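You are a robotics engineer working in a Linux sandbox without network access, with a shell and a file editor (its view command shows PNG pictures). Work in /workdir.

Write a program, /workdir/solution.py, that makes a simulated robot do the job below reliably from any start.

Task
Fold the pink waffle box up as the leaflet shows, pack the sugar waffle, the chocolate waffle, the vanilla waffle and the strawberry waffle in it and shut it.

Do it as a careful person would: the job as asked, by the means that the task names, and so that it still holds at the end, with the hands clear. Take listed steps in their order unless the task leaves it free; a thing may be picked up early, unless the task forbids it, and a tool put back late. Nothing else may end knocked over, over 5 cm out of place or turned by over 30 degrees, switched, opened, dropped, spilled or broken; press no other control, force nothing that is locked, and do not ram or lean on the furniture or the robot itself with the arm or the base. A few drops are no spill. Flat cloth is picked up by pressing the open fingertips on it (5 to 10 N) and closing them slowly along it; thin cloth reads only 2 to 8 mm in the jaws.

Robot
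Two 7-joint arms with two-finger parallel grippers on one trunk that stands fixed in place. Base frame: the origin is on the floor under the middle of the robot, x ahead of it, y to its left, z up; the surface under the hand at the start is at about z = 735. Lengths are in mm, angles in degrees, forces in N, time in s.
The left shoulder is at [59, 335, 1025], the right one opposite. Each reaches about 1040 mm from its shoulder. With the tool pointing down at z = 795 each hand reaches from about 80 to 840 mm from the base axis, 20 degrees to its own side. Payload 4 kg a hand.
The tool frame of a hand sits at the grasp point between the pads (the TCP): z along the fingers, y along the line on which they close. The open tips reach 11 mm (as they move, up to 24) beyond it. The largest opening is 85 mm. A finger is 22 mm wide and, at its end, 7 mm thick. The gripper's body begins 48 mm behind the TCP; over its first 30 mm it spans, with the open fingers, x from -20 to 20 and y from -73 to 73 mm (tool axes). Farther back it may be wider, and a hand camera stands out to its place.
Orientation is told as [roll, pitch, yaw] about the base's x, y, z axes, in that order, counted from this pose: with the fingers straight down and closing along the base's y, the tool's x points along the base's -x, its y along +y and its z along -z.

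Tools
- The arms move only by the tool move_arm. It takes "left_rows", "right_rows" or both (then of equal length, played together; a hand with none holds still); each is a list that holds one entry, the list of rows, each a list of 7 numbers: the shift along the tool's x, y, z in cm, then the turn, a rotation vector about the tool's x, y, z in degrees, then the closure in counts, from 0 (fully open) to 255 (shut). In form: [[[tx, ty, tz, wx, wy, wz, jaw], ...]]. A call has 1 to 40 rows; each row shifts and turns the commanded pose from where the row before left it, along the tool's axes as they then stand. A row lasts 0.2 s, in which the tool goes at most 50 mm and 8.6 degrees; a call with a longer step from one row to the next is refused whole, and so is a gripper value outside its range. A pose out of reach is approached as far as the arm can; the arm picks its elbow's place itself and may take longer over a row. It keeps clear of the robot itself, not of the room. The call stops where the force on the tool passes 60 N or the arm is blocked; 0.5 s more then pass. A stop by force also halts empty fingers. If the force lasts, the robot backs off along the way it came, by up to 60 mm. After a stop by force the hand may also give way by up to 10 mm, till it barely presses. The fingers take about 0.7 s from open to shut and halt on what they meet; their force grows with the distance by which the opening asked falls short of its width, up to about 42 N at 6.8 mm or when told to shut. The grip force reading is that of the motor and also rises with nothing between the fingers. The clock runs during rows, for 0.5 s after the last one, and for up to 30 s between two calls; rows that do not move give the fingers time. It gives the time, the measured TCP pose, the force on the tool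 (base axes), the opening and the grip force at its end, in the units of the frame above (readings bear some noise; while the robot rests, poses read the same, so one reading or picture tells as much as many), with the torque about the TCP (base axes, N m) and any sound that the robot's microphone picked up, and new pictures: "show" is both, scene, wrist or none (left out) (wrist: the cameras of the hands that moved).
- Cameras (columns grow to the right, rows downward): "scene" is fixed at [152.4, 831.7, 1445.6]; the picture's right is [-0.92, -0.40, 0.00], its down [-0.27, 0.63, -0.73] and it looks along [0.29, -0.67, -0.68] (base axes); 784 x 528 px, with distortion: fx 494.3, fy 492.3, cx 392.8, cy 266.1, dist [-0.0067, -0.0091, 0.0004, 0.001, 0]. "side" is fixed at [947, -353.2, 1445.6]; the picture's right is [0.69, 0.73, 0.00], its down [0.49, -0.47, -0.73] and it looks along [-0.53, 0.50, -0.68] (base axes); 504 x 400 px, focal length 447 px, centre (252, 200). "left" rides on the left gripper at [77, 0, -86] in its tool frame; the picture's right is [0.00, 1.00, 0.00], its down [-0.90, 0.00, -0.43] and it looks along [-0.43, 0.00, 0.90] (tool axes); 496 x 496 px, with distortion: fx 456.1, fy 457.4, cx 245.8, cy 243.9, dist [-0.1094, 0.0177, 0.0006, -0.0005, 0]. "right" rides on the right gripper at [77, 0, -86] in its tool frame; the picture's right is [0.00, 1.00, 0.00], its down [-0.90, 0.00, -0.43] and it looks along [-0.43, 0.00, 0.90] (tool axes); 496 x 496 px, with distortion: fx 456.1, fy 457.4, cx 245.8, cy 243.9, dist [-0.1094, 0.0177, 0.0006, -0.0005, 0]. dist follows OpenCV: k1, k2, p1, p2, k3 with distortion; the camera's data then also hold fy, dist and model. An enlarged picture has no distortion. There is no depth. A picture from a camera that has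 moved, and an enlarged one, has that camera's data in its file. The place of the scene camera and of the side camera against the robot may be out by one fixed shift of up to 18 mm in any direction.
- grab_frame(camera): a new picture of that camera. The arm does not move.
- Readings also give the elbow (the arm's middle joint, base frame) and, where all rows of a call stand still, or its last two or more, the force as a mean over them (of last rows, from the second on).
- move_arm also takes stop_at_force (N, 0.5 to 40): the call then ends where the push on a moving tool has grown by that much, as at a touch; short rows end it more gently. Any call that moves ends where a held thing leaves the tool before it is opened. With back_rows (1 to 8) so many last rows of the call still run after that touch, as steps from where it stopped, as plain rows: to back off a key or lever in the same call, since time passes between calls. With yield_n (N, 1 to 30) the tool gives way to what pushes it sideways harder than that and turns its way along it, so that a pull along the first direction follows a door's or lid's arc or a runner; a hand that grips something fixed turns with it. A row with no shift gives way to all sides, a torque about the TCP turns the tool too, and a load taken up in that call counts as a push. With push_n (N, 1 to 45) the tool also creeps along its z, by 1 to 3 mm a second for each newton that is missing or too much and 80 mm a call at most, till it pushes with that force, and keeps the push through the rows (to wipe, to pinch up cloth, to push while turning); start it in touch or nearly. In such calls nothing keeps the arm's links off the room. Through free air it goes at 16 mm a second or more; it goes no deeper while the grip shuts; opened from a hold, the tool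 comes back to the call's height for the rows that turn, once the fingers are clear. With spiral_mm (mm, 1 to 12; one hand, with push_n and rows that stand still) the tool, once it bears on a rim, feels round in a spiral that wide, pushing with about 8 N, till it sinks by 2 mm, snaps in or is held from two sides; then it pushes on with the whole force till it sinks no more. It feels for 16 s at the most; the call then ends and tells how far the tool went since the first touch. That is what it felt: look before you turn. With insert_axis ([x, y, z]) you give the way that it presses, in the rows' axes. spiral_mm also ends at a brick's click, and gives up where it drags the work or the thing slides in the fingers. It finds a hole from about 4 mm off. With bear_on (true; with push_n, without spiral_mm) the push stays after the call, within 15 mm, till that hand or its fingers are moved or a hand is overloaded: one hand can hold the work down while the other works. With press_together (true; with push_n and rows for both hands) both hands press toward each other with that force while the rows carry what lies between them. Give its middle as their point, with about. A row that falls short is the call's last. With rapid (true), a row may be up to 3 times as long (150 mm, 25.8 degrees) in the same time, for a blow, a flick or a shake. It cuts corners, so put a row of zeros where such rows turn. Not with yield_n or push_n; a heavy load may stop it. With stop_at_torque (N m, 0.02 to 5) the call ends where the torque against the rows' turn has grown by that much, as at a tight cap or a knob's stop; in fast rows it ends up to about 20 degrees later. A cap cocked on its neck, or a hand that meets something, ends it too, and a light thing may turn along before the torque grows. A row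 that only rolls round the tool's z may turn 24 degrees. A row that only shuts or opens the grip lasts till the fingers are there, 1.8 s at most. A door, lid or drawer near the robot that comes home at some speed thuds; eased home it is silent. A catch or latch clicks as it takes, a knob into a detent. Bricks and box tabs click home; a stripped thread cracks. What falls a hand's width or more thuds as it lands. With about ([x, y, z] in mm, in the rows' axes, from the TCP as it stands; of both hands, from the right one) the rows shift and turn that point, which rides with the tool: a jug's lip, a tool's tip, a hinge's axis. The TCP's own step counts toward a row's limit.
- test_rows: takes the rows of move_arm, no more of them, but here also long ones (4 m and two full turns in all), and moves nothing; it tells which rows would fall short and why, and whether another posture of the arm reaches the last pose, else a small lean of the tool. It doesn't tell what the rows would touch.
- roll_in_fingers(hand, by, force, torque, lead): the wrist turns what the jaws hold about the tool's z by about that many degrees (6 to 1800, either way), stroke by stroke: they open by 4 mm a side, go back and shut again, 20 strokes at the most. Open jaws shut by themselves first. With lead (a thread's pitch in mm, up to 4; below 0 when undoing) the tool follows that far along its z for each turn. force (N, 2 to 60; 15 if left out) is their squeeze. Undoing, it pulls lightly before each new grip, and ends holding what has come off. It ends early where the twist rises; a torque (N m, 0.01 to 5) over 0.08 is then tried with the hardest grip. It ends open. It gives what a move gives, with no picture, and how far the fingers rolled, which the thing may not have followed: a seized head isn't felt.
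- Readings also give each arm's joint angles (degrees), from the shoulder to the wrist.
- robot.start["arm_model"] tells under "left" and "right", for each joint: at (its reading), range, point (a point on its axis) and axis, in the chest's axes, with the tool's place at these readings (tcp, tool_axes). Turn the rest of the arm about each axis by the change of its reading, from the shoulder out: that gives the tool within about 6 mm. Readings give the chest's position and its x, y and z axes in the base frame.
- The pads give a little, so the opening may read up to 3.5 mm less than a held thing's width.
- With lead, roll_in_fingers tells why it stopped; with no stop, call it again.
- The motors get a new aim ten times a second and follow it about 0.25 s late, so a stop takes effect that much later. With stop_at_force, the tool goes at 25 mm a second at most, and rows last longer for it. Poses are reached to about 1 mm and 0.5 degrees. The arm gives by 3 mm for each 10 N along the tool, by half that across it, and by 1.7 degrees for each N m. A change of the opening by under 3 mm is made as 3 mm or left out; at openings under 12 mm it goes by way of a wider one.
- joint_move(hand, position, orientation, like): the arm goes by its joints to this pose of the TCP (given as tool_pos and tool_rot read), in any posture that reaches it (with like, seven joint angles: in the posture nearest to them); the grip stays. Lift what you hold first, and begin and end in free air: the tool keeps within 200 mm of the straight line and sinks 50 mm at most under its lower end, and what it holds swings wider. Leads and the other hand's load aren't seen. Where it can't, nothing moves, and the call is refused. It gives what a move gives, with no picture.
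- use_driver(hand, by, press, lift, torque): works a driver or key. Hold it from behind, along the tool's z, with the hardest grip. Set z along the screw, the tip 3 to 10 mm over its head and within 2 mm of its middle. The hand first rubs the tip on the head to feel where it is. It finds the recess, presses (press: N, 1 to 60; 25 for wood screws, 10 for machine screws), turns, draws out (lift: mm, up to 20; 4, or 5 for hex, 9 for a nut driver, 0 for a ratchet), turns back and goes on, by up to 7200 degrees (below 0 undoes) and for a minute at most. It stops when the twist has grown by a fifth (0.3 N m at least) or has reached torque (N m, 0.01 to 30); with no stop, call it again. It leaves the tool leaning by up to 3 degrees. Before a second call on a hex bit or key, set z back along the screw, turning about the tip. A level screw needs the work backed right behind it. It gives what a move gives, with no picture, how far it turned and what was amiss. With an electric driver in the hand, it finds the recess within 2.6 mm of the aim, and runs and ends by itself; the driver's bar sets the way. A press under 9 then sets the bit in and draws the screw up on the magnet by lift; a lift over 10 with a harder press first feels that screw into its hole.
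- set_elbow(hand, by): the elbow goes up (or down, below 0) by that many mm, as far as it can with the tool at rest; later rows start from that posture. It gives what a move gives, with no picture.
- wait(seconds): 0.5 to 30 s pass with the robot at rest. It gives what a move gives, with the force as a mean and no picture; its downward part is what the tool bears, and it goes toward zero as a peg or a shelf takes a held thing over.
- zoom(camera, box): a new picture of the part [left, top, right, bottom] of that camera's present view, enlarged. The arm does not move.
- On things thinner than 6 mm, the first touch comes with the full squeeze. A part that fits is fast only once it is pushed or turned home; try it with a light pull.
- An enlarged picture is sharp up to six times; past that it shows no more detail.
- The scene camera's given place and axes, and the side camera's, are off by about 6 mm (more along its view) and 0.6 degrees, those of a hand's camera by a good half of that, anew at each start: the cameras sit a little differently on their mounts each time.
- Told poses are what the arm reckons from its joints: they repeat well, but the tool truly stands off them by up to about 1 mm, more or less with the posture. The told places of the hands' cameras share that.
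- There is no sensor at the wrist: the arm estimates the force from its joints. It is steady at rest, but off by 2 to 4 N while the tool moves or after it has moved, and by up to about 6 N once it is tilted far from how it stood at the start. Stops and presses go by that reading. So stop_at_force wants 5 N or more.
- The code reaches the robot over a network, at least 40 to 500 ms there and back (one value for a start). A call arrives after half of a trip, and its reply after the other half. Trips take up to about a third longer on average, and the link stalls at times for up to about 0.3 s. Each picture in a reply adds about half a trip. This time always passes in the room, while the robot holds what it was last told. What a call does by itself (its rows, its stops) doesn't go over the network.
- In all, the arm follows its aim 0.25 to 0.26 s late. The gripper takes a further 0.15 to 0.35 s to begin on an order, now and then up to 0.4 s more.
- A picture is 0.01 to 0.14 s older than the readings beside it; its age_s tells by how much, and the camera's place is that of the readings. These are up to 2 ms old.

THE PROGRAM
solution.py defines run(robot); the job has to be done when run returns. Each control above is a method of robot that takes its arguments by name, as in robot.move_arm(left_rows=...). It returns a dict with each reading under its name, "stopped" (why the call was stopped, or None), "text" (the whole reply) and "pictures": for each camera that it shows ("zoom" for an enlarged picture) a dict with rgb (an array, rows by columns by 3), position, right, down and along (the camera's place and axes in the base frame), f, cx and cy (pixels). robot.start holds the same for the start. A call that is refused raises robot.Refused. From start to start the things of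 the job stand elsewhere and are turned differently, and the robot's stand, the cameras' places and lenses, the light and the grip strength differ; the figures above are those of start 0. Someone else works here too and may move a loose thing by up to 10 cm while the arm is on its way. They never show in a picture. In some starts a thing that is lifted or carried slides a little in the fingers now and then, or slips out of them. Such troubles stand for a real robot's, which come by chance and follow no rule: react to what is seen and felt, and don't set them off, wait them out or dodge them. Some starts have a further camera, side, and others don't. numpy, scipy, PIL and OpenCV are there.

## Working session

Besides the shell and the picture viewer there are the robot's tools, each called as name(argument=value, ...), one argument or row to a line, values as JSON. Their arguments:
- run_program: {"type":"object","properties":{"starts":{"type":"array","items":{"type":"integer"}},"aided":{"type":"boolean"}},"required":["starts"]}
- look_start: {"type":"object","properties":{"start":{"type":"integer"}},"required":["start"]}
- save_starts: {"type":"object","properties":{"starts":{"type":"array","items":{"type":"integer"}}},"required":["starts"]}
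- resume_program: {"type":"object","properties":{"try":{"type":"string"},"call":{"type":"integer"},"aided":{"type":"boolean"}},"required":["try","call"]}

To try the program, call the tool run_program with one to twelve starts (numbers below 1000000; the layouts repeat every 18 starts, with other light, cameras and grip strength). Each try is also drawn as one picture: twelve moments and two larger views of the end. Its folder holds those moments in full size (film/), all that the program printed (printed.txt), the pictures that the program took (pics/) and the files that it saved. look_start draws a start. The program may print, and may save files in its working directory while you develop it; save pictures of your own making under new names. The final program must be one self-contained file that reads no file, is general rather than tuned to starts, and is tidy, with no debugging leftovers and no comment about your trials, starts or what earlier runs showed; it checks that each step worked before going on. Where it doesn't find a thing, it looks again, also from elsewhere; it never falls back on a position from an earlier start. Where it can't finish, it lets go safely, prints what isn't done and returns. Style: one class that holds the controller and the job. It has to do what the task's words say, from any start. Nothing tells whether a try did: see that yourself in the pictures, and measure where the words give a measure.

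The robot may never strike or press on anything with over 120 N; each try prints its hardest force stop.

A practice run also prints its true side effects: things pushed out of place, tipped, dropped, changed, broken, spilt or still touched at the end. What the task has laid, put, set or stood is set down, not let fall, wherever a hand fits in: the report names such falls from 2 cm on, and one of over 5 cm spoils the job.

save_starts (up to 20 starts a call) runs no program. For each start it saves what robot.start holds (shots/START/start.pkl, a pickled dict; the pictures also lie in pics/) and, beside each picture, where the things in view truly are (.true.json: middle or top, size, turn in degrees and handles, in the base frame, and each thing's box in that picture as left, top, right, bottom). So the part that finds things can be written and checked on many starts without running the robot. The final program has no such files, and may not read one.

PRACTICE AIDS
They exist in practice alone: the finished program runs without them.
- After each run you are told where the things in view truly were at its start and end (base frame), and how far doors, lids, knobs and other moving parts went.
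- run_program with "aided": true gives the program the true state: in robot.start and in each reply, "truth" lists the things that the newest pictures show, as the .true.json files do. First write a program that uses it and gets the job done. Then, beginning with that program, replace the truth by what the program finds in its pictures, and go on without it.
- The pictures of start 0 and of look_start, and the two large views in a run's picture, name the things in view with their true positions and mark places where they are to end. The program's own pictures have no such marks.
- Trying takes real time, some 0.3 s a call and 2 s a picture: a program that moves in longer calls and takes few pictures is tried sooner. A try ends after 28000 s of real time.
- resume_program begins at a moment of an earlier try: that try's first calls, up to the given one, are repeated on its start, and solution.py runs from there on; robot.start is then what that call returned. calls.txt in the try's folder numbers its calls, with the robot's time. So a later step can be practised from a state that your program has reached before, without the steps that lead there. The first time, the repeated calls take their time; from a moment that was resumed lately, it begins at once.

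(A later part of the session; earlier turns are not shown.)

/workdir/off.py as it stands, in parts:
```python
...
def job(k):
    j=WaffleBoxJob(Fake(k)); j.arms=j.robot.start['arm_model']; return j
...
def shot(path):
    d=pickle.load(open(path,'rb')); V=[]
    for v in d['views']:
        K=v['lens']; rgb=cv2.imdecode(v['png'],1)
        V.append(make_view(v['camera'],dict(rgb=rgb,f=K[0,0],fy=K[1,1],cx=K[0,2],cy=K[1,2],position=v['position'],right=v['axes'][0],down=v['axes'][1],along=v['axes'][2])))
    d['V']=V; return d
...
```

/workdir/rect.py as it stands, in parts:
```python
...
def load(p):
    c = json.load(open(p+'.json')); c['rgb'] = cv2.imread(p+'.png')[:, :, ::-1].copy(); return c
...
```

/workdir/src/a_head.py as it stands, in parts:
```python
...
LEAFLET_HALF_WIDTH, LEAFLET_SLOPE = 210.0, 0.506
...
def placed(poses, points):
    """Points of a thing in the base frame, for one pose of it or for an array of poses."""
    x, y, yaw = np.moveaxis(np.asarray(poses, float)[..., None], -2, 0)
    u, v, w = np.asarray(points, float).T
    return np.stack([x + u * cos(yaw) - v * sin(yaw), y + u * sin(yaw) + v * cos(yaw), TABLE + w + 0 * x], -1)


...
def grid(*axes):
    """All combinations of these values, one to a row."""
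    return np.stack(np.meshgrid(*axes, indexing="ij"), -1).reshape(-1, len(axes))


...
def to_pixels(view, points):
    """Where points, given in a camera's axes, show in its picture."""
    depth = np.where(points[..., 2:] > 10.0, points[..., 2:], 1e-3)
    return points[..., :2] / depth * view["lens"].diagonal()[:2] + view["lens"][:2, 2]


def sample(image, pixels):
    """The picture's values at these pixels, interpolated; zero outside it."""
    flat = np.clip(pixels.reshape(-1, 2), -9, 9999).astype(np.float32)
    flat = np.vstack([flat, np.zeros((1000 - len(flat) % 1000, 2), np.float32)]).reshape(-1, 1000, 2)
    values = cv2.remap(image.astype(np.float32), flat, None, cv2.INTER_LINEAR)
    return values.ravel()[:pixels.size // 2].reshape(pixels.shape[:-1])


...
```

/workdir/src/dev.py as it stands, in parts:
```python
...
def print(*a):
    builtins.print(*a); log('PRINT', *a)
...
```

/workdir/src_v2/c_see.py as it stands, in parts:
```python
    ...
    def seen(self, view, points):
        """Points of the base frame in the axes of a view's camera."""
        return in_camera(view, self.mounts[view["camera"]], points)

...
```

```bash
cd /workdir && cat src_v2/f_pack.py src_v2/g_job.py src_v2/z_run.py; diff -r src src_v2 | grep -v '^diff' | head -150
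```

```text
    # ---------------------------------------------------------------- packing

    def look_down(self, point, height=190.0):
        """A view from the right hand's camera, straight down on a point."""
        self.travel(RIGHT, np.array([point[0], point[1] - 30.0, TABLE + height]), attitude(-90, 0, -25), FULL_OPENING)
        return self.take(RIGHT)[0]

    def seek_waffle(self, flavour, places):
        """Looks at these places, then all round the tray, till it finds a waffle; gives its pose and its top's height."""
        around = [self.tray[:2] + offset for offset in ((0, 0), (0, 180), (0, -150), (120, 0), (-80, 0))]
        for place in list(places) + around + [self.box[:2]]:
            view = self.look_down(place, 230.0)
            for pose, top, kind in self.find_waffles(view, place):
                if kind == flavour:
                    self.locate_tray([view])
                    on_tray = np.all(np.abs(within(self.tray, placed(pose, [[0, 0, 0]])[0])[:2]) < TRAY[:2])
                    flat = WAFFLE[2] + (4.0 if on_tray else CARD if self.in_box(pose, 0.0) else 0.0)
                    return pose, top if top > flat + 8.0 else flat
        raise RuntimeError(f"the {flavour} waffle is not to be found")

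    def in_box(self, pose, size=1.0):
        """Whether a waffle's corners, or with size 0 its middle, lie within the walls."""
        corners = within(self.box, placed(pose, grid([-1, 1], [-1, 1], [0]) * WAFFLE * size))
        return bool(np.all(np.abs(corners[:, :2]) < (HALF_X, HALF_Y)))

    def waffle_near(self, place, top, leeway):
        """The pose, the top and the flavour of the waffle that the right hand's camera shows this near to a place."""
        for waffle in self.find_waffles(self.take(RIGHT)[0], place, top, reach=90.0):
            if np.linalg.norm(waffle[0][:2] - place[:2]) < leeway:
                return waffle
        raise RuntimeError("the waffle is not where it should be")

    def grip(self):
        """Closes the right hand on a waffle, so that it is held lightly and steadily."""
        place, axes = self.aim[RIGHT]
        opening = 48.0
        for _ in range(6):
            self.move(RIGHT, [(place, axes, 56.0)])
            self.move(RIGHT, [(place, axes, opening)])
            width = self.reading["right_width"]
            self.rest(0.5)
            steady, squeeze = abs(self.reading["right_width"] - width) < 1.0, self.reading["right_gripper_force"]
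            if steady and LIGHT_GRIP[0] < squeeze < LIGHT_GRIP[1]:
                self.carrying = True
                return
            opening += -0.8 if steady and squeeze <= LIGHT_GRIP[0] else 0.5
        raise RuntimeError("the fingers get no hold of the waffle")

    def pick(self, flavour, pose, top):
        """Takes a waffle by its long sides, as far down as the fingers get; gives how far their tips are below its top."""
        def grasp(tips):
            return self.tip_at(np.array([*pose[:2], TABLE + tips]), attitude(-45 + wrap(pose[2] + 45, 180)), 50.0)

        opening, bite = (61.0, 6.0) if self.in_box(pose, 0.0) else (64.0, 15.0)
        self.travel(RIGHT, *grasp(top + 45.0), opening, height=70.0)
        pose, top, kind = self.waffle_near(pose, top, 25.0)
        if kind != flavour:
            raise RuntimeError(f"the {flavour} waffle is not where it should be")
        self.move(RIGHT, [grasp(top + 20.0), grasp(top + 8.0)])
        pose, *_ = self.waffle_near(pose, top, 8.0)
        if not self.move(RIGHT, [grasp(top + 6.0), grasp(top - bite)], step=4.0, stop_at_force=7.0):
            self.shift(RIGHT, 2.0 * UP)
            bite = grasp(top)[0][2] - self.aim[RIGHT][0][2]
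            if bite < 4.0:
                raise RuntimeError(f"the fingers met something at the {flavour} waffle")
        self.grip()
        return bite

    def lay(self, flavour, bite):
        """Carries the waffle over its bed, sees how it sits in the fingers by now, and sets it down."""
        x, y, lean = BEDS[flavour]
        height = SHIFTING_HEIGHT if self.in_box((*self.aim[RIGHT][0][:2], 0.0), 0.0) else CARRYING_HEIGHT
        self.shift(RIGHT, (TABLE + height + tip_reach(50.0) - self.aim[RIGHT][0][2]) * UP, step=20.0)
        for _ in range(2):
            before = self.box
            self.travel(RIGHT, *self.tip_at(self.at(x, y, height), self.axes(0), 50.0), height=0.0)
            self.locate_box(self.take())
            if np.linalg.norm(self.box - before) < 6.0:
                break
        pose, top, _ = self.waffle_near(self.aim[RIGHT][0], height + bite, 25.0)
        x -= (pose[:2] - self.aim[RIGHT][0][:2]) @ self.along(1, 0, 0)[:2]
        down = max(LOWEST_HEIGHT, CARD + WAFFLE[2] - (top - height))
        way = [self.tip_at(self.at(x, y, tips), self.axes(0, 0, lean), 50.0) for tips in (height, down + 20.0, down)]
        self.move(RIGHT, way[:2], step=20.0)
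        self.move(RIGHT, way[2:], step=4.0, stop_at_force=7.0)
        self.carrying = False
        self.move(RIGHT, [(*self.aim[RIGHT], 58.0)])
        self.shift(RIGHT, -70.0 * self.aim[RIGHT][1][:, 2])
        self.laid.add(flavour)

    def packed(self):
        """The flavours of the waffles that lie flat in their beds."""
        view, flat = self.look_down(self.at(0, 0, 0)), CARD + WAFFLE[2]
        return {flavour for pose, top, flavour in self.find_waffles(view, self.box, flat, reach=130.0)
                if self.in_box(pose) and top < flat + 8.0 and np.linalg.norm(pose[:2] - self.at(*BEDS[flavour])[:2]) < 15.0}

    def pack(self):
        """Packs the waffles one by one. One that is moved or slips, even into the box, is looked for and taken again."""
        tries, places = dict.fromkeys(BEDS, 0), []
        for _ in range(14):
            packed = self.packed()
            left = [flavour for flavour in BEDS if flavour not in packed or (flavour not in self.laid and tries[flavour] < 4)]
            if not left:
                return
            flavour = min(left, key=lambda flavour: tries[flavour] // 3)
            tries[flavour] += 1
            self.laid.discard(flavour)
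            try:
                self.lay(flavour, self.pick(flavour, *self.seek_waffle(flavour, places)))
                places = []
            except RuntimeError as trouble:
                places = [self.aim[RIGHT][0][:2]]
                self.recover(trouble)
                self.check()
        raise RuntimeError(f"the {flavour} waffle did not get into the box")

    # ---------------------------------------------------------------- room

    def clearance(self, points):
        """For each set of points: the least distance to the leaflet's face and to the tray with its waffles."""
        leaflet, tray = within(self.leaflet, points), np.abs(within(self.tray, points))
        gaps = np.maximum(LEAFLET_SLOPE * leaflet[..., 2] - leaflet[..., 0], np.abs(leaflet[..., 1]) - LEAFLET_HALF_WIDTH - 25.0)
        return np.minimum(gaps, np.max(tray - TRAY - (6.0, 6.0, 18.0), -1)).min(-1)

    def margin(self, step, poses):
        """For each pose of the box: the room that the box and the hands have to spare in this step."""
        margin = self.clearance(placed(poses, self.box_points()))
        for hand, x, y, z, yaw, lean, opening in STATIONS[step]:
            axes = attitude(yaw, 0.0, lean)
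            tcp = np.array([x, y, z]) - tip_reach(opening) * axes[:, 2]
            reach = np.linalg.norm(placed(poses, [tcp - WRIST_TO_TCP * axes[:, 2]])[:, 0] - self.shoulder[hand], axis=1)
            room = self.clearance(placed(poses, tcp + hand_corners(opening) @ axes.T))
            lever = np.linalg.norm((placed(poses, [[x, y, z]])[:, 0] - self.shoulder[hand])[:, :2], axis=1) * (z == CARD)
            margin = np.min([margin, room, reach - SHORTEST_REACH, LONGEST_REACH - reach, PRESSING_REACH - lever], 0)
        return margin

    def best_place(self, step):
        """A pose for the box that suits this step and as many of the next ones as may be, and has a free way to it."""
        stage, ideal = next(stage for stage in STAGES if step in stage[0])
        poses = np.add(ideal, grid(steps(60.0, 4.0), steps(160.0, 8.0), steps(12.0, 3.0)))
        margins = np.minimum.accumulate([self.margin(name, poses) for name in stage[stage.index(step):]])
        served = np.sum(margins > 3.0, 0)
        worth = 100.0 * served + np.minimum(margins[np.maximum(served - 1, 0), np.arange(len(poses))], 20.0)
        worth -= np.abs(poses - ideal) @ (0.1, 0.05, 0.7)
        points = self.box_points()
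        least = min(self.clearance(placed(self.box, points)), 5.0) - 2.0
        for pose in poses[np.argsort(-worth)[:500]]:
            if self.clearance(placed(np.linspace(self.box, pose, 8), points)).min() > least:
                return pose
        raise RuntimeError(f"there is no room for the {step}")

    def make_room(self, step):
        """Slides the box to a better place if this step can't be done well where it lies."""
        walls = ["front wall"] if self.angles["back wall"] > 20.0 else [wall for wall in HANDLES if self.angles[wall] > 60.0]
        ideal = next(ideal for stage, ideal in STAGES if step in stage)
        for _ in range(2 if walls else 0):
            margin = self.margin(step, self.box[None])[0]
            askew = abs(self.box[2]) > 15.0 or self.box[0] < ideal[0] - 40.0
            if margin > 10.0 and not askew:
                return
            goal = self.best_place(step)
            no_better = margin > self.margin(step, goal[None])[0] - 6.0
            if no_better and (not askew or np.all(np.abs(goal - self.box) < (12.0, 25.0, 4.0))):
                return
            if HANDLES[walls[0]][0] == LEFT:
                self.travel(RIGHT, np.array([goal[0] - 20.0, min(goal[1], self.box[1]) - 200.0, TABLE + 190.0]), attitude(-90, 0, -35))
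            self.drag(walls[0], goal)
            self.check()

    # ---------------------------------------------------------------- the job

    def let_go(self):
        """Frees both hands from whatever they do; a waffle that is still held is set down first."""
        if self.carrying:
            self.carrying = False
            self.shift(RIGHT, (TABLE + LOWEST_HEIGHT + tip_reach(50.0) - self.aim[RIGHT][0][2]) * UP, step=5.0, stop_at_force=7.0)
        for hand in (LEFT, RIGHT):
            if hand in self.relief:
                self.lift_off(hand)
            self.aim[hand] = self.pose(hand)
            self.move(hand, [(*self.aim[hand], min(FULL_OPENING, self.reading[hand + "_width"] + 12.0))])
            self.shift(hand, max(0.0, TABLE + 110.0 - self.aim[hand][0][2]) * UP)

    def stand_back(self):
        """Takes the hands off the box, to where their cameras look down on its body and on its lid."""
        for hand in list(self.relief):
            self.lift_off(hand)
        ways = [(LEFT, self.at(0, 230, 250), self.axes(90, 0, 25)), (RIGHT, self.at(0, -120, 235), self.axes(-90, 0, -35))]
        for hand, *pose in ways[::-1] if within(self.box, self.aim[RIGHT][0])[1] > 50.0 else ways:
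            self.travel(hand, *pose, FULL_OPENING)

    def recover(self, trouble):
        """Gets both arms free and into their usual postures after a step has gone wrong."""
        print(f"Trying again: {trouble}.")
        self.let_go()
        self.stand_back()
        for hand in (LEFT, RIGHT):
            self.swing_to(hand, *self.aim[hand])

    def check(self, expected=()):
        """Looks at the box; tells whether these creases stand within their ranges (least, usual, most)."""
        expected = dict(expected)
        self.angles.update({crease: usual for crease, (_, usual, _) in expected.items()})
        for _ in range(3):
            before = self.box
            self.stand_back()
            views = self.take()
            if self.locate_box(views, list(expected)) and np.linalg.norm(self.box - before) < 60.0:
                self.locate_neighbours(views)
                return all(least <= self.angles[crease] <= most for crease, (least, _, most) in expected.items())
        raise RuntimeError("the box is not to be made out")

    def look_round(self, aside):
        """Views of the blank from all sides, and of the tray and the leaflet beside it."""
        y = min(self.box[1] - 380.0, self.aim[LEFT][0][1] - 260.0) - aside
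        self.swing_to(RIGHT, np.array([340.0, y, TABLE + 360.0]), attitude(-10.0))
        self.swing_to(LEFT, self.at(0, 90, 320), attitude(15.0))
        views = self.take(LEFT, RIGHT)
        for x, y, yaw in ((40, 200, 180), (0, 120, 265)):
            self.travel(LEFT, self.at(x, y, 320), attitude(yaw))
            views += self.take(LEFT)
        self.stand_back()
        views += self.take()
        self.travel(RIGHT, self.at(0, -100, 260), attitude(-170.0, 0.0, -20.0))
        return views + self.take(RIGHT)

    def survey(self):
        """Finds the blank, with its lid toward the left, the tray and the leaflet, and trues the cameras on the blank."""
        views = [make_view(*item) for item in self.robot.start["pictures"].items()]
        for aside in (0.0, 80.0, 160.0):
            self.box, _ = self.search(views, "pink", self.patch(views, "pink", 300.0), 170.0, 72.0, self.box_points(), step=18.0)
            self.fit_box(views, reaches=(25.0, 12.0))
            try:
                views += self.look_round(aside)
                self.true_cameras(views)
                self.locate_neighbours(views)
                if max(map(self.on_table_colour, views)) < 0.06 and self.tray is not None and self.leaflet is not None:
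                    return
            except RuntimeError as trouble:
                print(f"Looking again: {trouble}.")
            self.mounts = {camera: np.zeros(6) for camera in self.mounts}
            self.tray = self.leaflet = None
            views = self.take()
        raise RuntimeError("the blank, the tray and the leaflet were not all found")

    def fold(self, step, action, expected):
        """Does a step till the box shows its result."""
        for _ in range(4):
            try:
                self.make_room(step)
                action()
                if self.check(expected):
                    return
            except RuntimeError as trouble:
                self.recover(trouble)
                self.check(expected)
        raise RuntimeError(f"the {step} would not fold")

    def plan(self):
        """The steps of the job: their names, what does them, and the angles at which they leave their creases."""
        square, ear, wing, rolled = (78.0, 88.0, 110.0), (55.0, 88.0, 130.0), (80.0, 90.0, 110.0), (60.0, 90.0, 120.0)
        walls = [("far wall", lambda: self.make_wall(1), {"far wall": square}),
                 ("near wall", lambda: self.make_wall(-1), {"near wall": square})]
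        if self.margin("far wall", self.box[None]) < min(0.0, self.margin("near wall", self.box[None])):
            walls.reverse()
        return walls + [
            ("back ears", lambda: self.make_ears(1), {"far back ear": ear, "near back ear": ear}),
            ("front ears", lambda: self.make_ears(-1), {"far front ear": ear, "near front ear": ear}),
            ("front wall", self.make_front, {"front wall": (82.0, 90.0, 98.0), "rim": rolled, "inner wall": rolled}),
            ("far wing", lambda: self.make_wing(1), {"far wing": wing}),
            ("near wing", lambda: self.make_wing(-1), {"near wing": wing}),
            ("flap", self.make_flap, {"flap": (45.0, 60.0, 100.0)}),
            ("back wall", self.raise_back, {"back wall": (25.0, 38.0, 70.0)}),
            ("packing", self.pack, {}),
            ("lid", self.shut_lid, {"back wall": (80.0, 88.0, 100.0), "lid": (84.0, 93.0, 130.0)}),
        ]

    def work(self):
        """Does the job; where it can't be finished, lets go and tells what is left to do."""
        undone = ["whole job"]
        try:
            self.survey()
            plan = self.plan()
            for index, step in enumerate(plan):
                undone = [name for name, *_ in plan[index:]]
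                self.fold(*step)
            print("The box is folded, packed and shut.")
        except (RuntimeError, self.robot.Refused) as trouble:
            print(f"Giving up: {trouble}. Not done: {', '.join(undone)}.")
            self.let_go()


def run(robot):
    WaffleBoxJob(robot).work()
99,100c99
<     "back wall": [(RIGHT, 0, -10, 2, -90, -36, 85), (LEFT, 0, 356, 0, 270, 0, 60), (LEFT, 110, 0, 14, 90, 0, 45)],
<     "far wing": [(RIGHT, -62, 219, 2, -90, -36, 85), (LEFT, 162, 229, 0, 0, 0, 55), (LEFT, 190, 229, 130, 0, 0, 55)],
---
>     "far wing": [(RIGHT, -62, 219, 2, -90, -36, 85), (LEFT, 162, 229, 0, 0, 0, 55), (LEFT, 110, 0, 14, 90, 0, 45)],
102a102
>     "back wall": [(LEFT, 102, 208, 52, 90, 50, 30), (LEFT, 102, 73, 77, 90, -40, 0)],
108c108
<           (("back wall", "far wing", "near wing", "flap", "packing", "lid"), (480.0, 50.0, 0.0))]
---
>           (("far wing", "near wing", "flap", "back wall", "packing", "lid"), (480.0, 50.0, 0.0))]
129,130c129,130
<     def bear_down(self, hand, push=34.0, against=(0.0, 0.0)):
<         """Presses the card under both fingertips on the table, till that hand is lifted off.
---
>     def hold(self, hand, x, y, axes, push=34.0, against=(0.0, 0.0), height=70.0, level=CARD):
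>         """Presses the card on the table with both fingertips, till that hand is lifted off.
134c134,135
<         free, axes = self.force(hand), self.aim[hand][1]
---
>         self.approach(hand, *self.tip_at(self.at(x, y, level + 3), axes, FULL_OPENING), FULL_OPENING, height)
>         free = self.force(hand)
143c144
<         self.rest(0.5)
---
>         self.confirm_box()
146,151d146
< 
<     def hold(self, hand, x, y, axes, push=34.0, against=(0.0, 0.0), height=70.0, level=CARD):
<         """Holds the box down at this place."""
<         self.approach(hand, *self.tip_at(self.at(x, y, level + 3), axes, FULL_OPENING), FULL_OPENING, height)
<         self.bear_down(hand, push, against)
<         self.confirm_box()
97c97
<         if t is not None: log('     PEEK', np.r_[within(s.box, np.r_[t[:2], TABLE])[:2], t[2] - s.box[2]], {k: A[k] for k in s.watch if k in A}, 'rimz', s.robot.truth['wall top']['centre'][2] - TABLE, 'lid', within(s.box, np.array(s.robot.truth['lid']['centre'])))
---
>         if t is not None: log('     PEEK', np.r_[within(s.box, np.r_[t[:2], TABLE])[:2], t[2] - s.box[2]], {k: A[k] for k in s.watch if k in A})
100c100
<         if s.inlid: s.peek()
---
>         if s.now in s.peeks and s.inlid: s.peek()
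102c102
<     peeks = (); inlid = False; watch = ('back wall', 'lid', 'flap', 'far wing', 'near wing')
---
>     peeks = (); inlid = False; watch = ('back wall', 'lid', 'flap', 'far wing', 'near wing', 'far back ear', 'near back ear')
104,108c104
<         s.inlid = s.now in s.peeks; super().shut_lid(); s.inlid = False
<     def make_back(s):
<         s.inlid = s.now in s.peeks; super().make_back(); s.inlid = False
<     def fold_on_lid(s, *a, **k):
<         s.inlid = s.now in s.peeks; super().fold_on_lid(*a, **k); s.inlid = False
---
>         s.inlid = True; super().shut_lid(); s.inlid = False
1,50d0
<     def make_back(self):
<         """Lifts the lid by its flap, runs the fingertips down behind it and pushes the back wall upright against the ears."""
<         self.travel(LEFT, self.at(0, 370, 95), self.axes(270), 60.0, height=70.0)
<         self.hold(RIGHT, 0, -10, self.axes(-90, 0, -36), against=(0, 3))
<         length, opening = WALL + LID + FLAP, 60.0
<         pose, outward = self.flap_poses((0, HALF_Y), (0, 1), 270.0, opening)
<         floor, edge, way = self.catch_edge(LEFT, pose, outward, length, opening, push=7.0)
< 
<         def behind(out, height, lean):
<             axes = self.axes(270, 0, lean)
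<             corner = self.at(0, HALF_Y + out, floor + height)
<             return corner + axes @ (PAD_HALF_WIDTH, 0.0, -tip_reach(opening)), axes
< 
<         arc = []
<         for a in np.r_[4.0:20.0:2.0, 20.0:57.0:4.0]:
<             radius, overlap = length - np.interp(a, [4, 20, 56], [1.0, 3.0, 14.0]), np.interp(a, [4, 56], [9.0, 14.0])
<             arc.append(behind(radius * cos(a) + (edge - length) - 5.0, radius * sin(a) - overlap, np.interp(a, [16, 56], [0.0, 48.0])))
<         down = [behind(*stop) for stop in np.r_[np.linspace((122.0, 178.0, 48.0), (74.0, 72.0, 48.0), 8), np.linspace((70.0, 60.0, 47.0), (56.0, 20.0, 43.0), 5)]]
<         up = [behind(r * cos(a), r * sin(a), 43.0) for a, r in zip(np.linspace(25, 91, 12), np.interp(np.linspace(25, 91, 12), [25, 45, 70], [54, 50, 40]))]
<         self.move(LEFT, way + arc)
<         for k in range(0, len(down), 3):
<             self.move(LEFT, down[k:k + 3])
<         for k in range(0, len(up), 2):
<             self.move(LEFT, up[k:k + 2])
<         self.rest(8.0)
<         self.move(LEFT, up[:6:-1] + [behind(130.0, 150.0, 50.0)], step=20.0)
<         self.move(LEFT, [behind(175.0, 160.0, 50.0), behind(230.0, 130.0, 50.0), behind(length + 30.0, 110.0, 0.0)], step=20.0)
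< 
<     def hold_lid(self, x, y, against):
<         """Lays the lid, which the back wall's crease holds up, back on the table and presses it there; gives the way back."""
<         axes, radius = self.axes(-90, 0, -36), y - HALF_Y
<         arc = [self.tip_at(self.at(x, HALF_Y + radius * cos(a), CARD + 3.0 + radius * sin(a)), axes, FULL_OPENING)
<                for a in np.linspace(self.angles["back wall"] + 15.0, 0.0, 14)]
<         self.travel(RIGHT, *arc[0], FULL_OPENING)
<         self.confirm_box()
<         self.move(RIGHT, arc[:9])
<         self.move(RIGHT, arc[9:])
<         self.bear_down(RIGHT, against=against)
<         return arc[-4::-1]
< 
<     def fold_on_lid(self, hold, against, hinge, outward, length, angle, yaw, opening):
<         """Folds a flap of the lid while the right hand holds the lid down."""
<         aside = self.at(*np.add(hinge, np.multiply(outward, length + 50.0)), 130.0), self.axes(yaw)
<         self.travel(LEFT, *aside, opening, height=210.0)
<         back = self.hold_lid(*hold, against)
<         self.fold_flap(LEFT, hinge, outward, length, angle, yaw, opening)
<         self.travel(LEFT, *aside, height=70.0)
<         self.lift_off(RIGHT)
<         self.move(RIGHT, back)
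< 
53c3,5
<         self.fold_on_lid((-62 if side > 0 else 25, middle - 10), (0 if side > 0 else 3, 0), (side * LID_HALF_X, middle), (side, 0), WING, 155.0, 0.0, 55.0)
---
>         self.travel(LEFT, self.at(side * 175, middle, 95), self.axes(0), 55.0, height=70.0)
>         self.hold(RIGHT, -62 if side > 0 else 25, middle - 10, self.axes(-90, 0, -36), against=(0 if side > 0 else 3, 0))
>         self.fold_flap(LEFT, (side * LID_HALF_X, middle), (side, 0), WING, 155.0, 0.0, opening=55.0)
57c9,28
<         self.fold_on_lid((0, 195), (0, 3), (0, LID_Y + LID), (0, 1), FLAP, 103.0, 270.0, 70.0)
---
>         self.travel(LEFT, self.at(0, 370, 95), self.axes(270), 70.0, height=70.0)
>         self.hold(RIGHT, 0, 195, self.axes(-90, 0, -36), against=(0, 3))
>         self.fold_flap(LEFT, (0, LID_Y + LID), (0, 1), FLAP, 103.0, 270.0)
> 
>     def raise_back(self):
>         """Takes the lid by a wing, close to the back wall, and swings it upright, which creases that wall."""
>         self.hold(RIGHT, -22, 5, self.axes(-90, 0, -38), push=22.0)
>         axes = self.axes(90, 0, 50)
>         place = self.at(LID_HALF_X, LID_Y + 27, 14) - tip_reach(0.0) * axes[:, 2]
>         hinge = self.at(0, HALF_Y, CARD / 2)
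> 
>         def pose(angle, back=0.0):
>             swing = turn(self.along(1, 0, 0), angle)
>             return hinge + swing @ (place - back * axes[:, 2] - hinge), swing @ axes
> 
>         self.travel(LEFT, *pose(0.0, 60.0), 30.0, height=70.0)
>         self.move(LEFT, [pose(0.0), (*pose(0.0), 0.0)] + [pose(0.0)] * 4)
>         self.move(LEFT, [pose(a) for a in np.linspace(5, 90, 18)])
>         self.rest(8.0)
>         self.move(LEFT, [pose(a) for a in np.linspace(85, 50, 6)] + [(*pose(50.0), 30.0)] * 4 + [pose(50.0, 70.0)])
42c42
<             margin = min(self.margin(name, self.box[None])[0] for name in ([step] if step != "back wall" else STAGES[1][0]))
---
>             margin = self.margin(step, self.box[None])[0]
47c47
<             no_better = margin > min(self.margin(name, goal[None])[0] for name in ([step] if step != "back wall" else STAGES[1][0])) - 6.0
---
>             no_better = margin > self.margin(step, goal[None])[0] - 6.0
155d154
<             ("back wall", self.make_back, {"back wall": (25.0, 38.0, 70.0)}),
158a158
>             ("back wall", self.raise_back, {"back wall": (25.0, 38.0, 70.0)}),
```

```bash
cd /workdir && ls start0/pics view pics 2>/dev/null | head -80; ls runs | tail -30; ls runs/053_start1016 | head -30
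```

```text
pics:

start0/pics:
000_left.json
000_left.png
000_right.json
000_right.png
000_scene.json
000_scene.png
000_side.json
000_side.png

view:
a.png
leaf.png
o.png
o1.png
scenes0.png
scenes1.png
044_start115
044_start117
044_start118
044_start121
044_start122
044_start125
045_start1008
045_start1009
045_start1010
045_start1011
045_start1012
045_start1013
045_start1014
045_start1015
045_start1016
045_start1017
045_start1021
045_start1025
046_start1013
046_start1014
046_start1015
046_start1016
046_start1017
047_start1013
048_start1015
049_start1013
050_start1015
051_start1014
052_start1016
053_start1016
calls.txt
film
film.png
log.txt
mark_room.pkl
pics
printed.txt
shot_0180.pkl
shot_0189.pkl
shot_0199.pkl
shot_0213.pkl
shot_0278.pkl
solution.py
texts.txt
```

View /workdir/view/leaf.png

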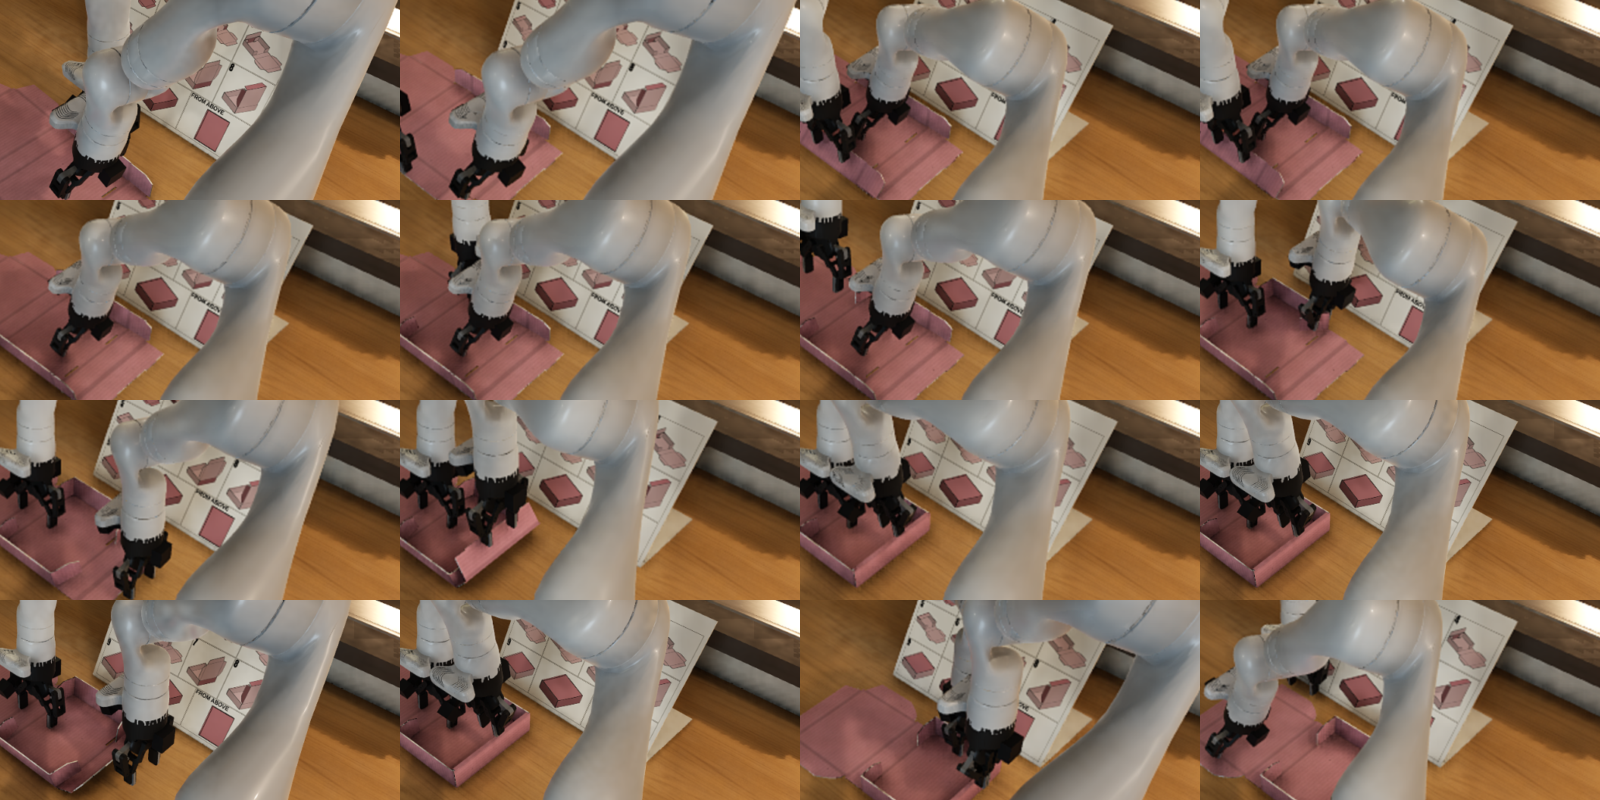

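View /workdir/runs/053_start1016/film.png

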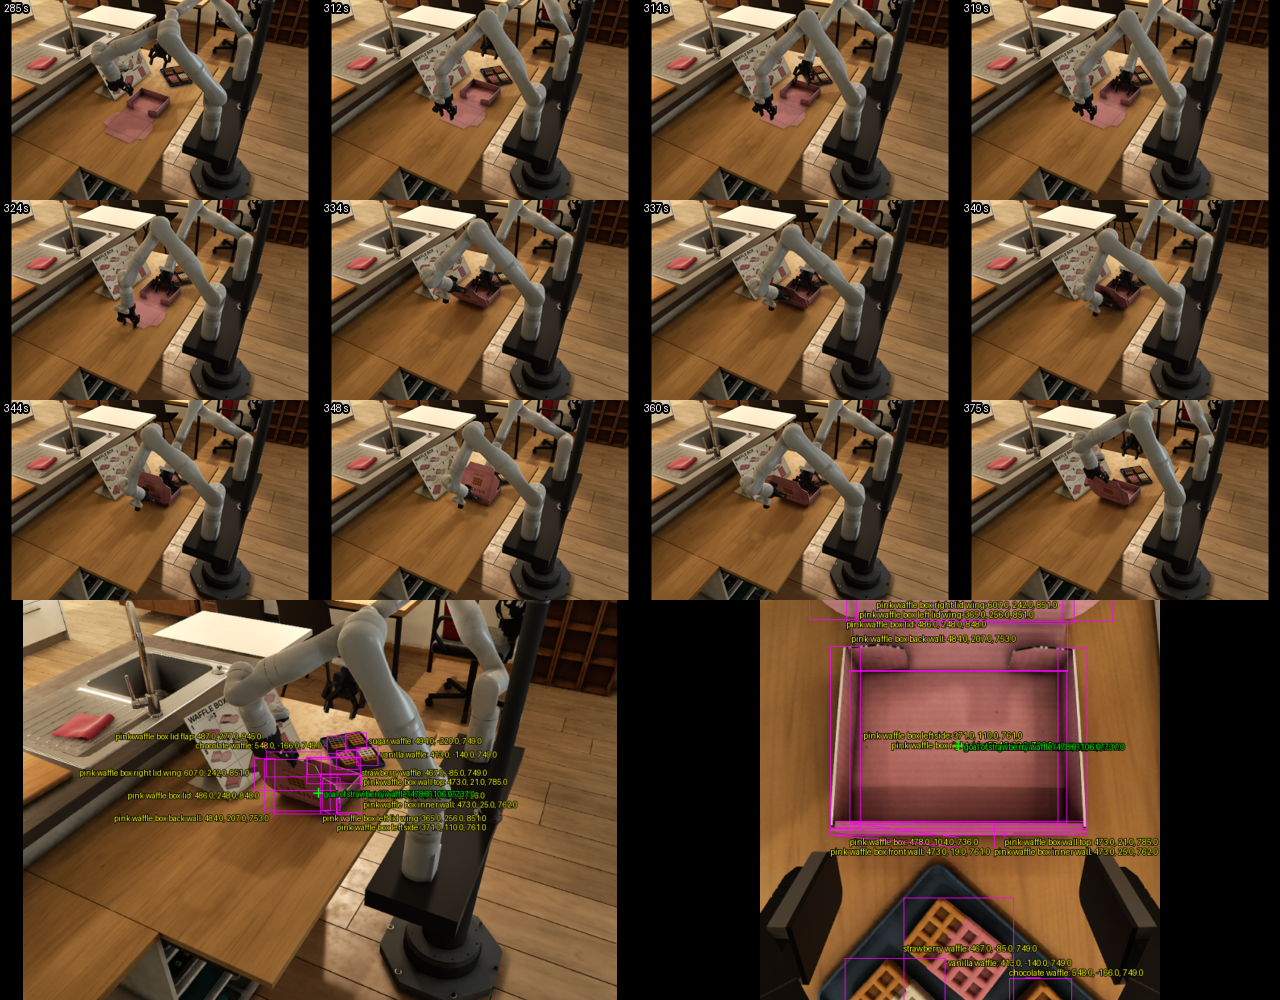

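```bash
cd /workdir && cat off.py | head -60; ls runs/046_start1016 | head -40; ls old | head -30; ls shots | head
```

```text
import pickle, glob, numpy as np
txt=''.join(open(p).read() for p in sorted(glob.glob('/workdir/src/[a-z]_*.py')) if 'z_run' not in p)
exec(txt)
np.set_printoptions(precision=1, suppress=True, linewidth=220)
class Fake:
    def __init__(s,k): s.start=pickle.load(open(f'/workdir/shots/{k}/start.pkl','rb'))
def job(k):
    j=WaffleBoxJob(Fake(k)); j.arms=j.robot.start['arm_model']; return j
def chain(j,h,q):
    tcp,ax,pts,d=j.kinematics(h,np.array(q,float)); return np.array([pts[1],pts[3],pts[5],tcp-100*ax[:,2],tcp])
def segd(a,b,c,d):
    t=np.linspace(0,1,41)[:,None]; P=a+t*(b-a); Q=c+t*(d-c); return np.linalg.norm(P[:,None]-Q[None],axis=2).min()
def table(j,ql,qr):
    L=chain(j,LEFT,ql); R=chain(j,RIGHT,qr)
    return np.array([[segd(L[i],L[i+1],R[k],R[k+1]) for k in range(4)] for i in range(4)]),L,R
def shot(path):
    d=pickle.load(open(path,'rb')); V=[]
    for v in d['views']:
        K=v['lens']; rgb=cv2.imdecode(v['png'],1)
        V.append(make_view(v['camera'],dict(rgb=rgb,f=K[0,0],fy=K[1,1],cx=K[0,2],cy=K[1,2],position=v['position'],right=v['axes'][0],down=v['axes'][1],along=v['axes'][2])))
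    d['V']=V; return d
def restore(j,d):
    j.box=d['box'].copy(); j.angles=dict(d['angles']); j.mounts={k:v.copy() for k,v in d['mounts'].items()}
def draw(j,v,reach=3.):
    im=v['rgb'][...,::-1].copy(); m=j.box_mask(v); cs,_=cv2.findContours(m,cv2.RETR_LIST,cv2.CHAIN_APPROX_NONE); cv2.drawContours(im,cs,-1,(0,255,0),1)
    for p in j.outline_matches(v,reach)[3]: cv2.circle(im,tuple(np.round(p).astype(int)),1,(255,0,0),-1)
    return im
def tile(ims,n=4,size=(496,496)):
    ims=[cv2.copyMakeBorder(i[:size[1],:size[0]],0,max(0,size[1]-i.shape[0]),0,max(0,size[0]-i.shape[1]),0) for i in ims]
    while len(ims)%n: ims.append(0*ims[0])
    return np.vstack([np.hstack(ims[i:i+n]) for i in range(0,len(ims),n)])
calls.txt
film.png
log.txt
mark_back_ears.pkl
mark_back_wall.pkl
mark_far_wall.pkl
mark_far_wing.pkl
mark_flap.pkl
mark_front_ears.pkl
mark_front_wall.pkl
mark_lid.pkl
mark_near_wall.pkl
mark_near_wing.pkl
mark_packing.pkl
mark_survey.pkl
printed.txt
shot_0004.pkl
shot_0006.pkl
shot_0008.pkl
shot_0014.pkl
shot_0016.pkl
shot_0020.pkl
shot_0025.pkl
shot_0032.pkl
shot_0045.pkl
shot_0051.pkl
shot_0060.pkl
shot_0065.pkl
shot_0072.pkl
shot_0085.pkl
shot_0090.pkl
shot_0097.pkl
shot_0112.pkl
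shot_0117.pkl
shot_0124.pkl
shot_0139.pkl
shot_0144.pkl
shot_0151.pkl
shot_0174.pkl
shot_0180.pkl
exp029.py
src029
0
1
10
11
12
13
14
15
16
17
```

```bash
cd /workdir && cat > t24.py <<'E'
from off import *
best=[]
for run in sorted(glob.glob('runs/04[46]_start*')):
    try: st=pickle.load(open(run+'/mark_survey.pkl','rb'))['state']
    except Exception as e: continue
    j=job(0); j.__dict__.update(st)
    for f in sorted(glob.glob(run+'/shot_00*.pkl'))[:5]:
        d=shot(f)
        for v in d['V']:
            zs=np.arange(275,0,-0.3); ys=np.arange(215,-215,-0.3)
            P=grid(zs,ys); P=np.c_[LEAFLET_SLOPE*P[:,0],P[:,1],P[:,0]]
            c=j.seen(v,placed(j.leaflet,P[::997])); px=to_pixels(v,c)
            w=sample(v['white'],px).mean(); ins=((px>0)&(px<v['rgb'].shape[1::-1])).all(1).mean()
            best.append((ins**3*w/np.median(np.abs(c[:,2])),run,f,v['camera']))
best.sort(reverse=True); print(best[:4])
_,run,f,cam=best[0]
st=pickle.load(open(run+'/mark_survey.pkl','rb'))['state']; j.__dict__.update(st)
v=[v for v in shot(f)['V'] if v['camera']==cam][0]
px=to_pixels(v,j.seen(v,placed(j.leaflet,P))).reshape(len(zs),len(ys),2).astype(np.float32)
cv2.imwrite('view/leaf2.png',cv2.remap(v['rgb'][...,::-1],px,None,cv2.INTER_CUBIC))
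E
python3 t24.py
```

```text
[(np.float64(0.0009283087835343357), 'runs/046_start1015', 'runs/046_start1015/shot_0014.pkl', 'side'), (np.float64(0.0008963462663497543), 'runs/044_start118', 'runs/044_start118/shot_0014.pkl', 'scene'), (np.float64(0.0008763024210513333), 'runs/044_start110', 'runs/044_start110/shot_0014.pkl', 'scene'), (np.float64(0.0008734622674200432), 'runs/044_start112', 'runs/044_start112/shot_0014.pkl', 'side')]
```

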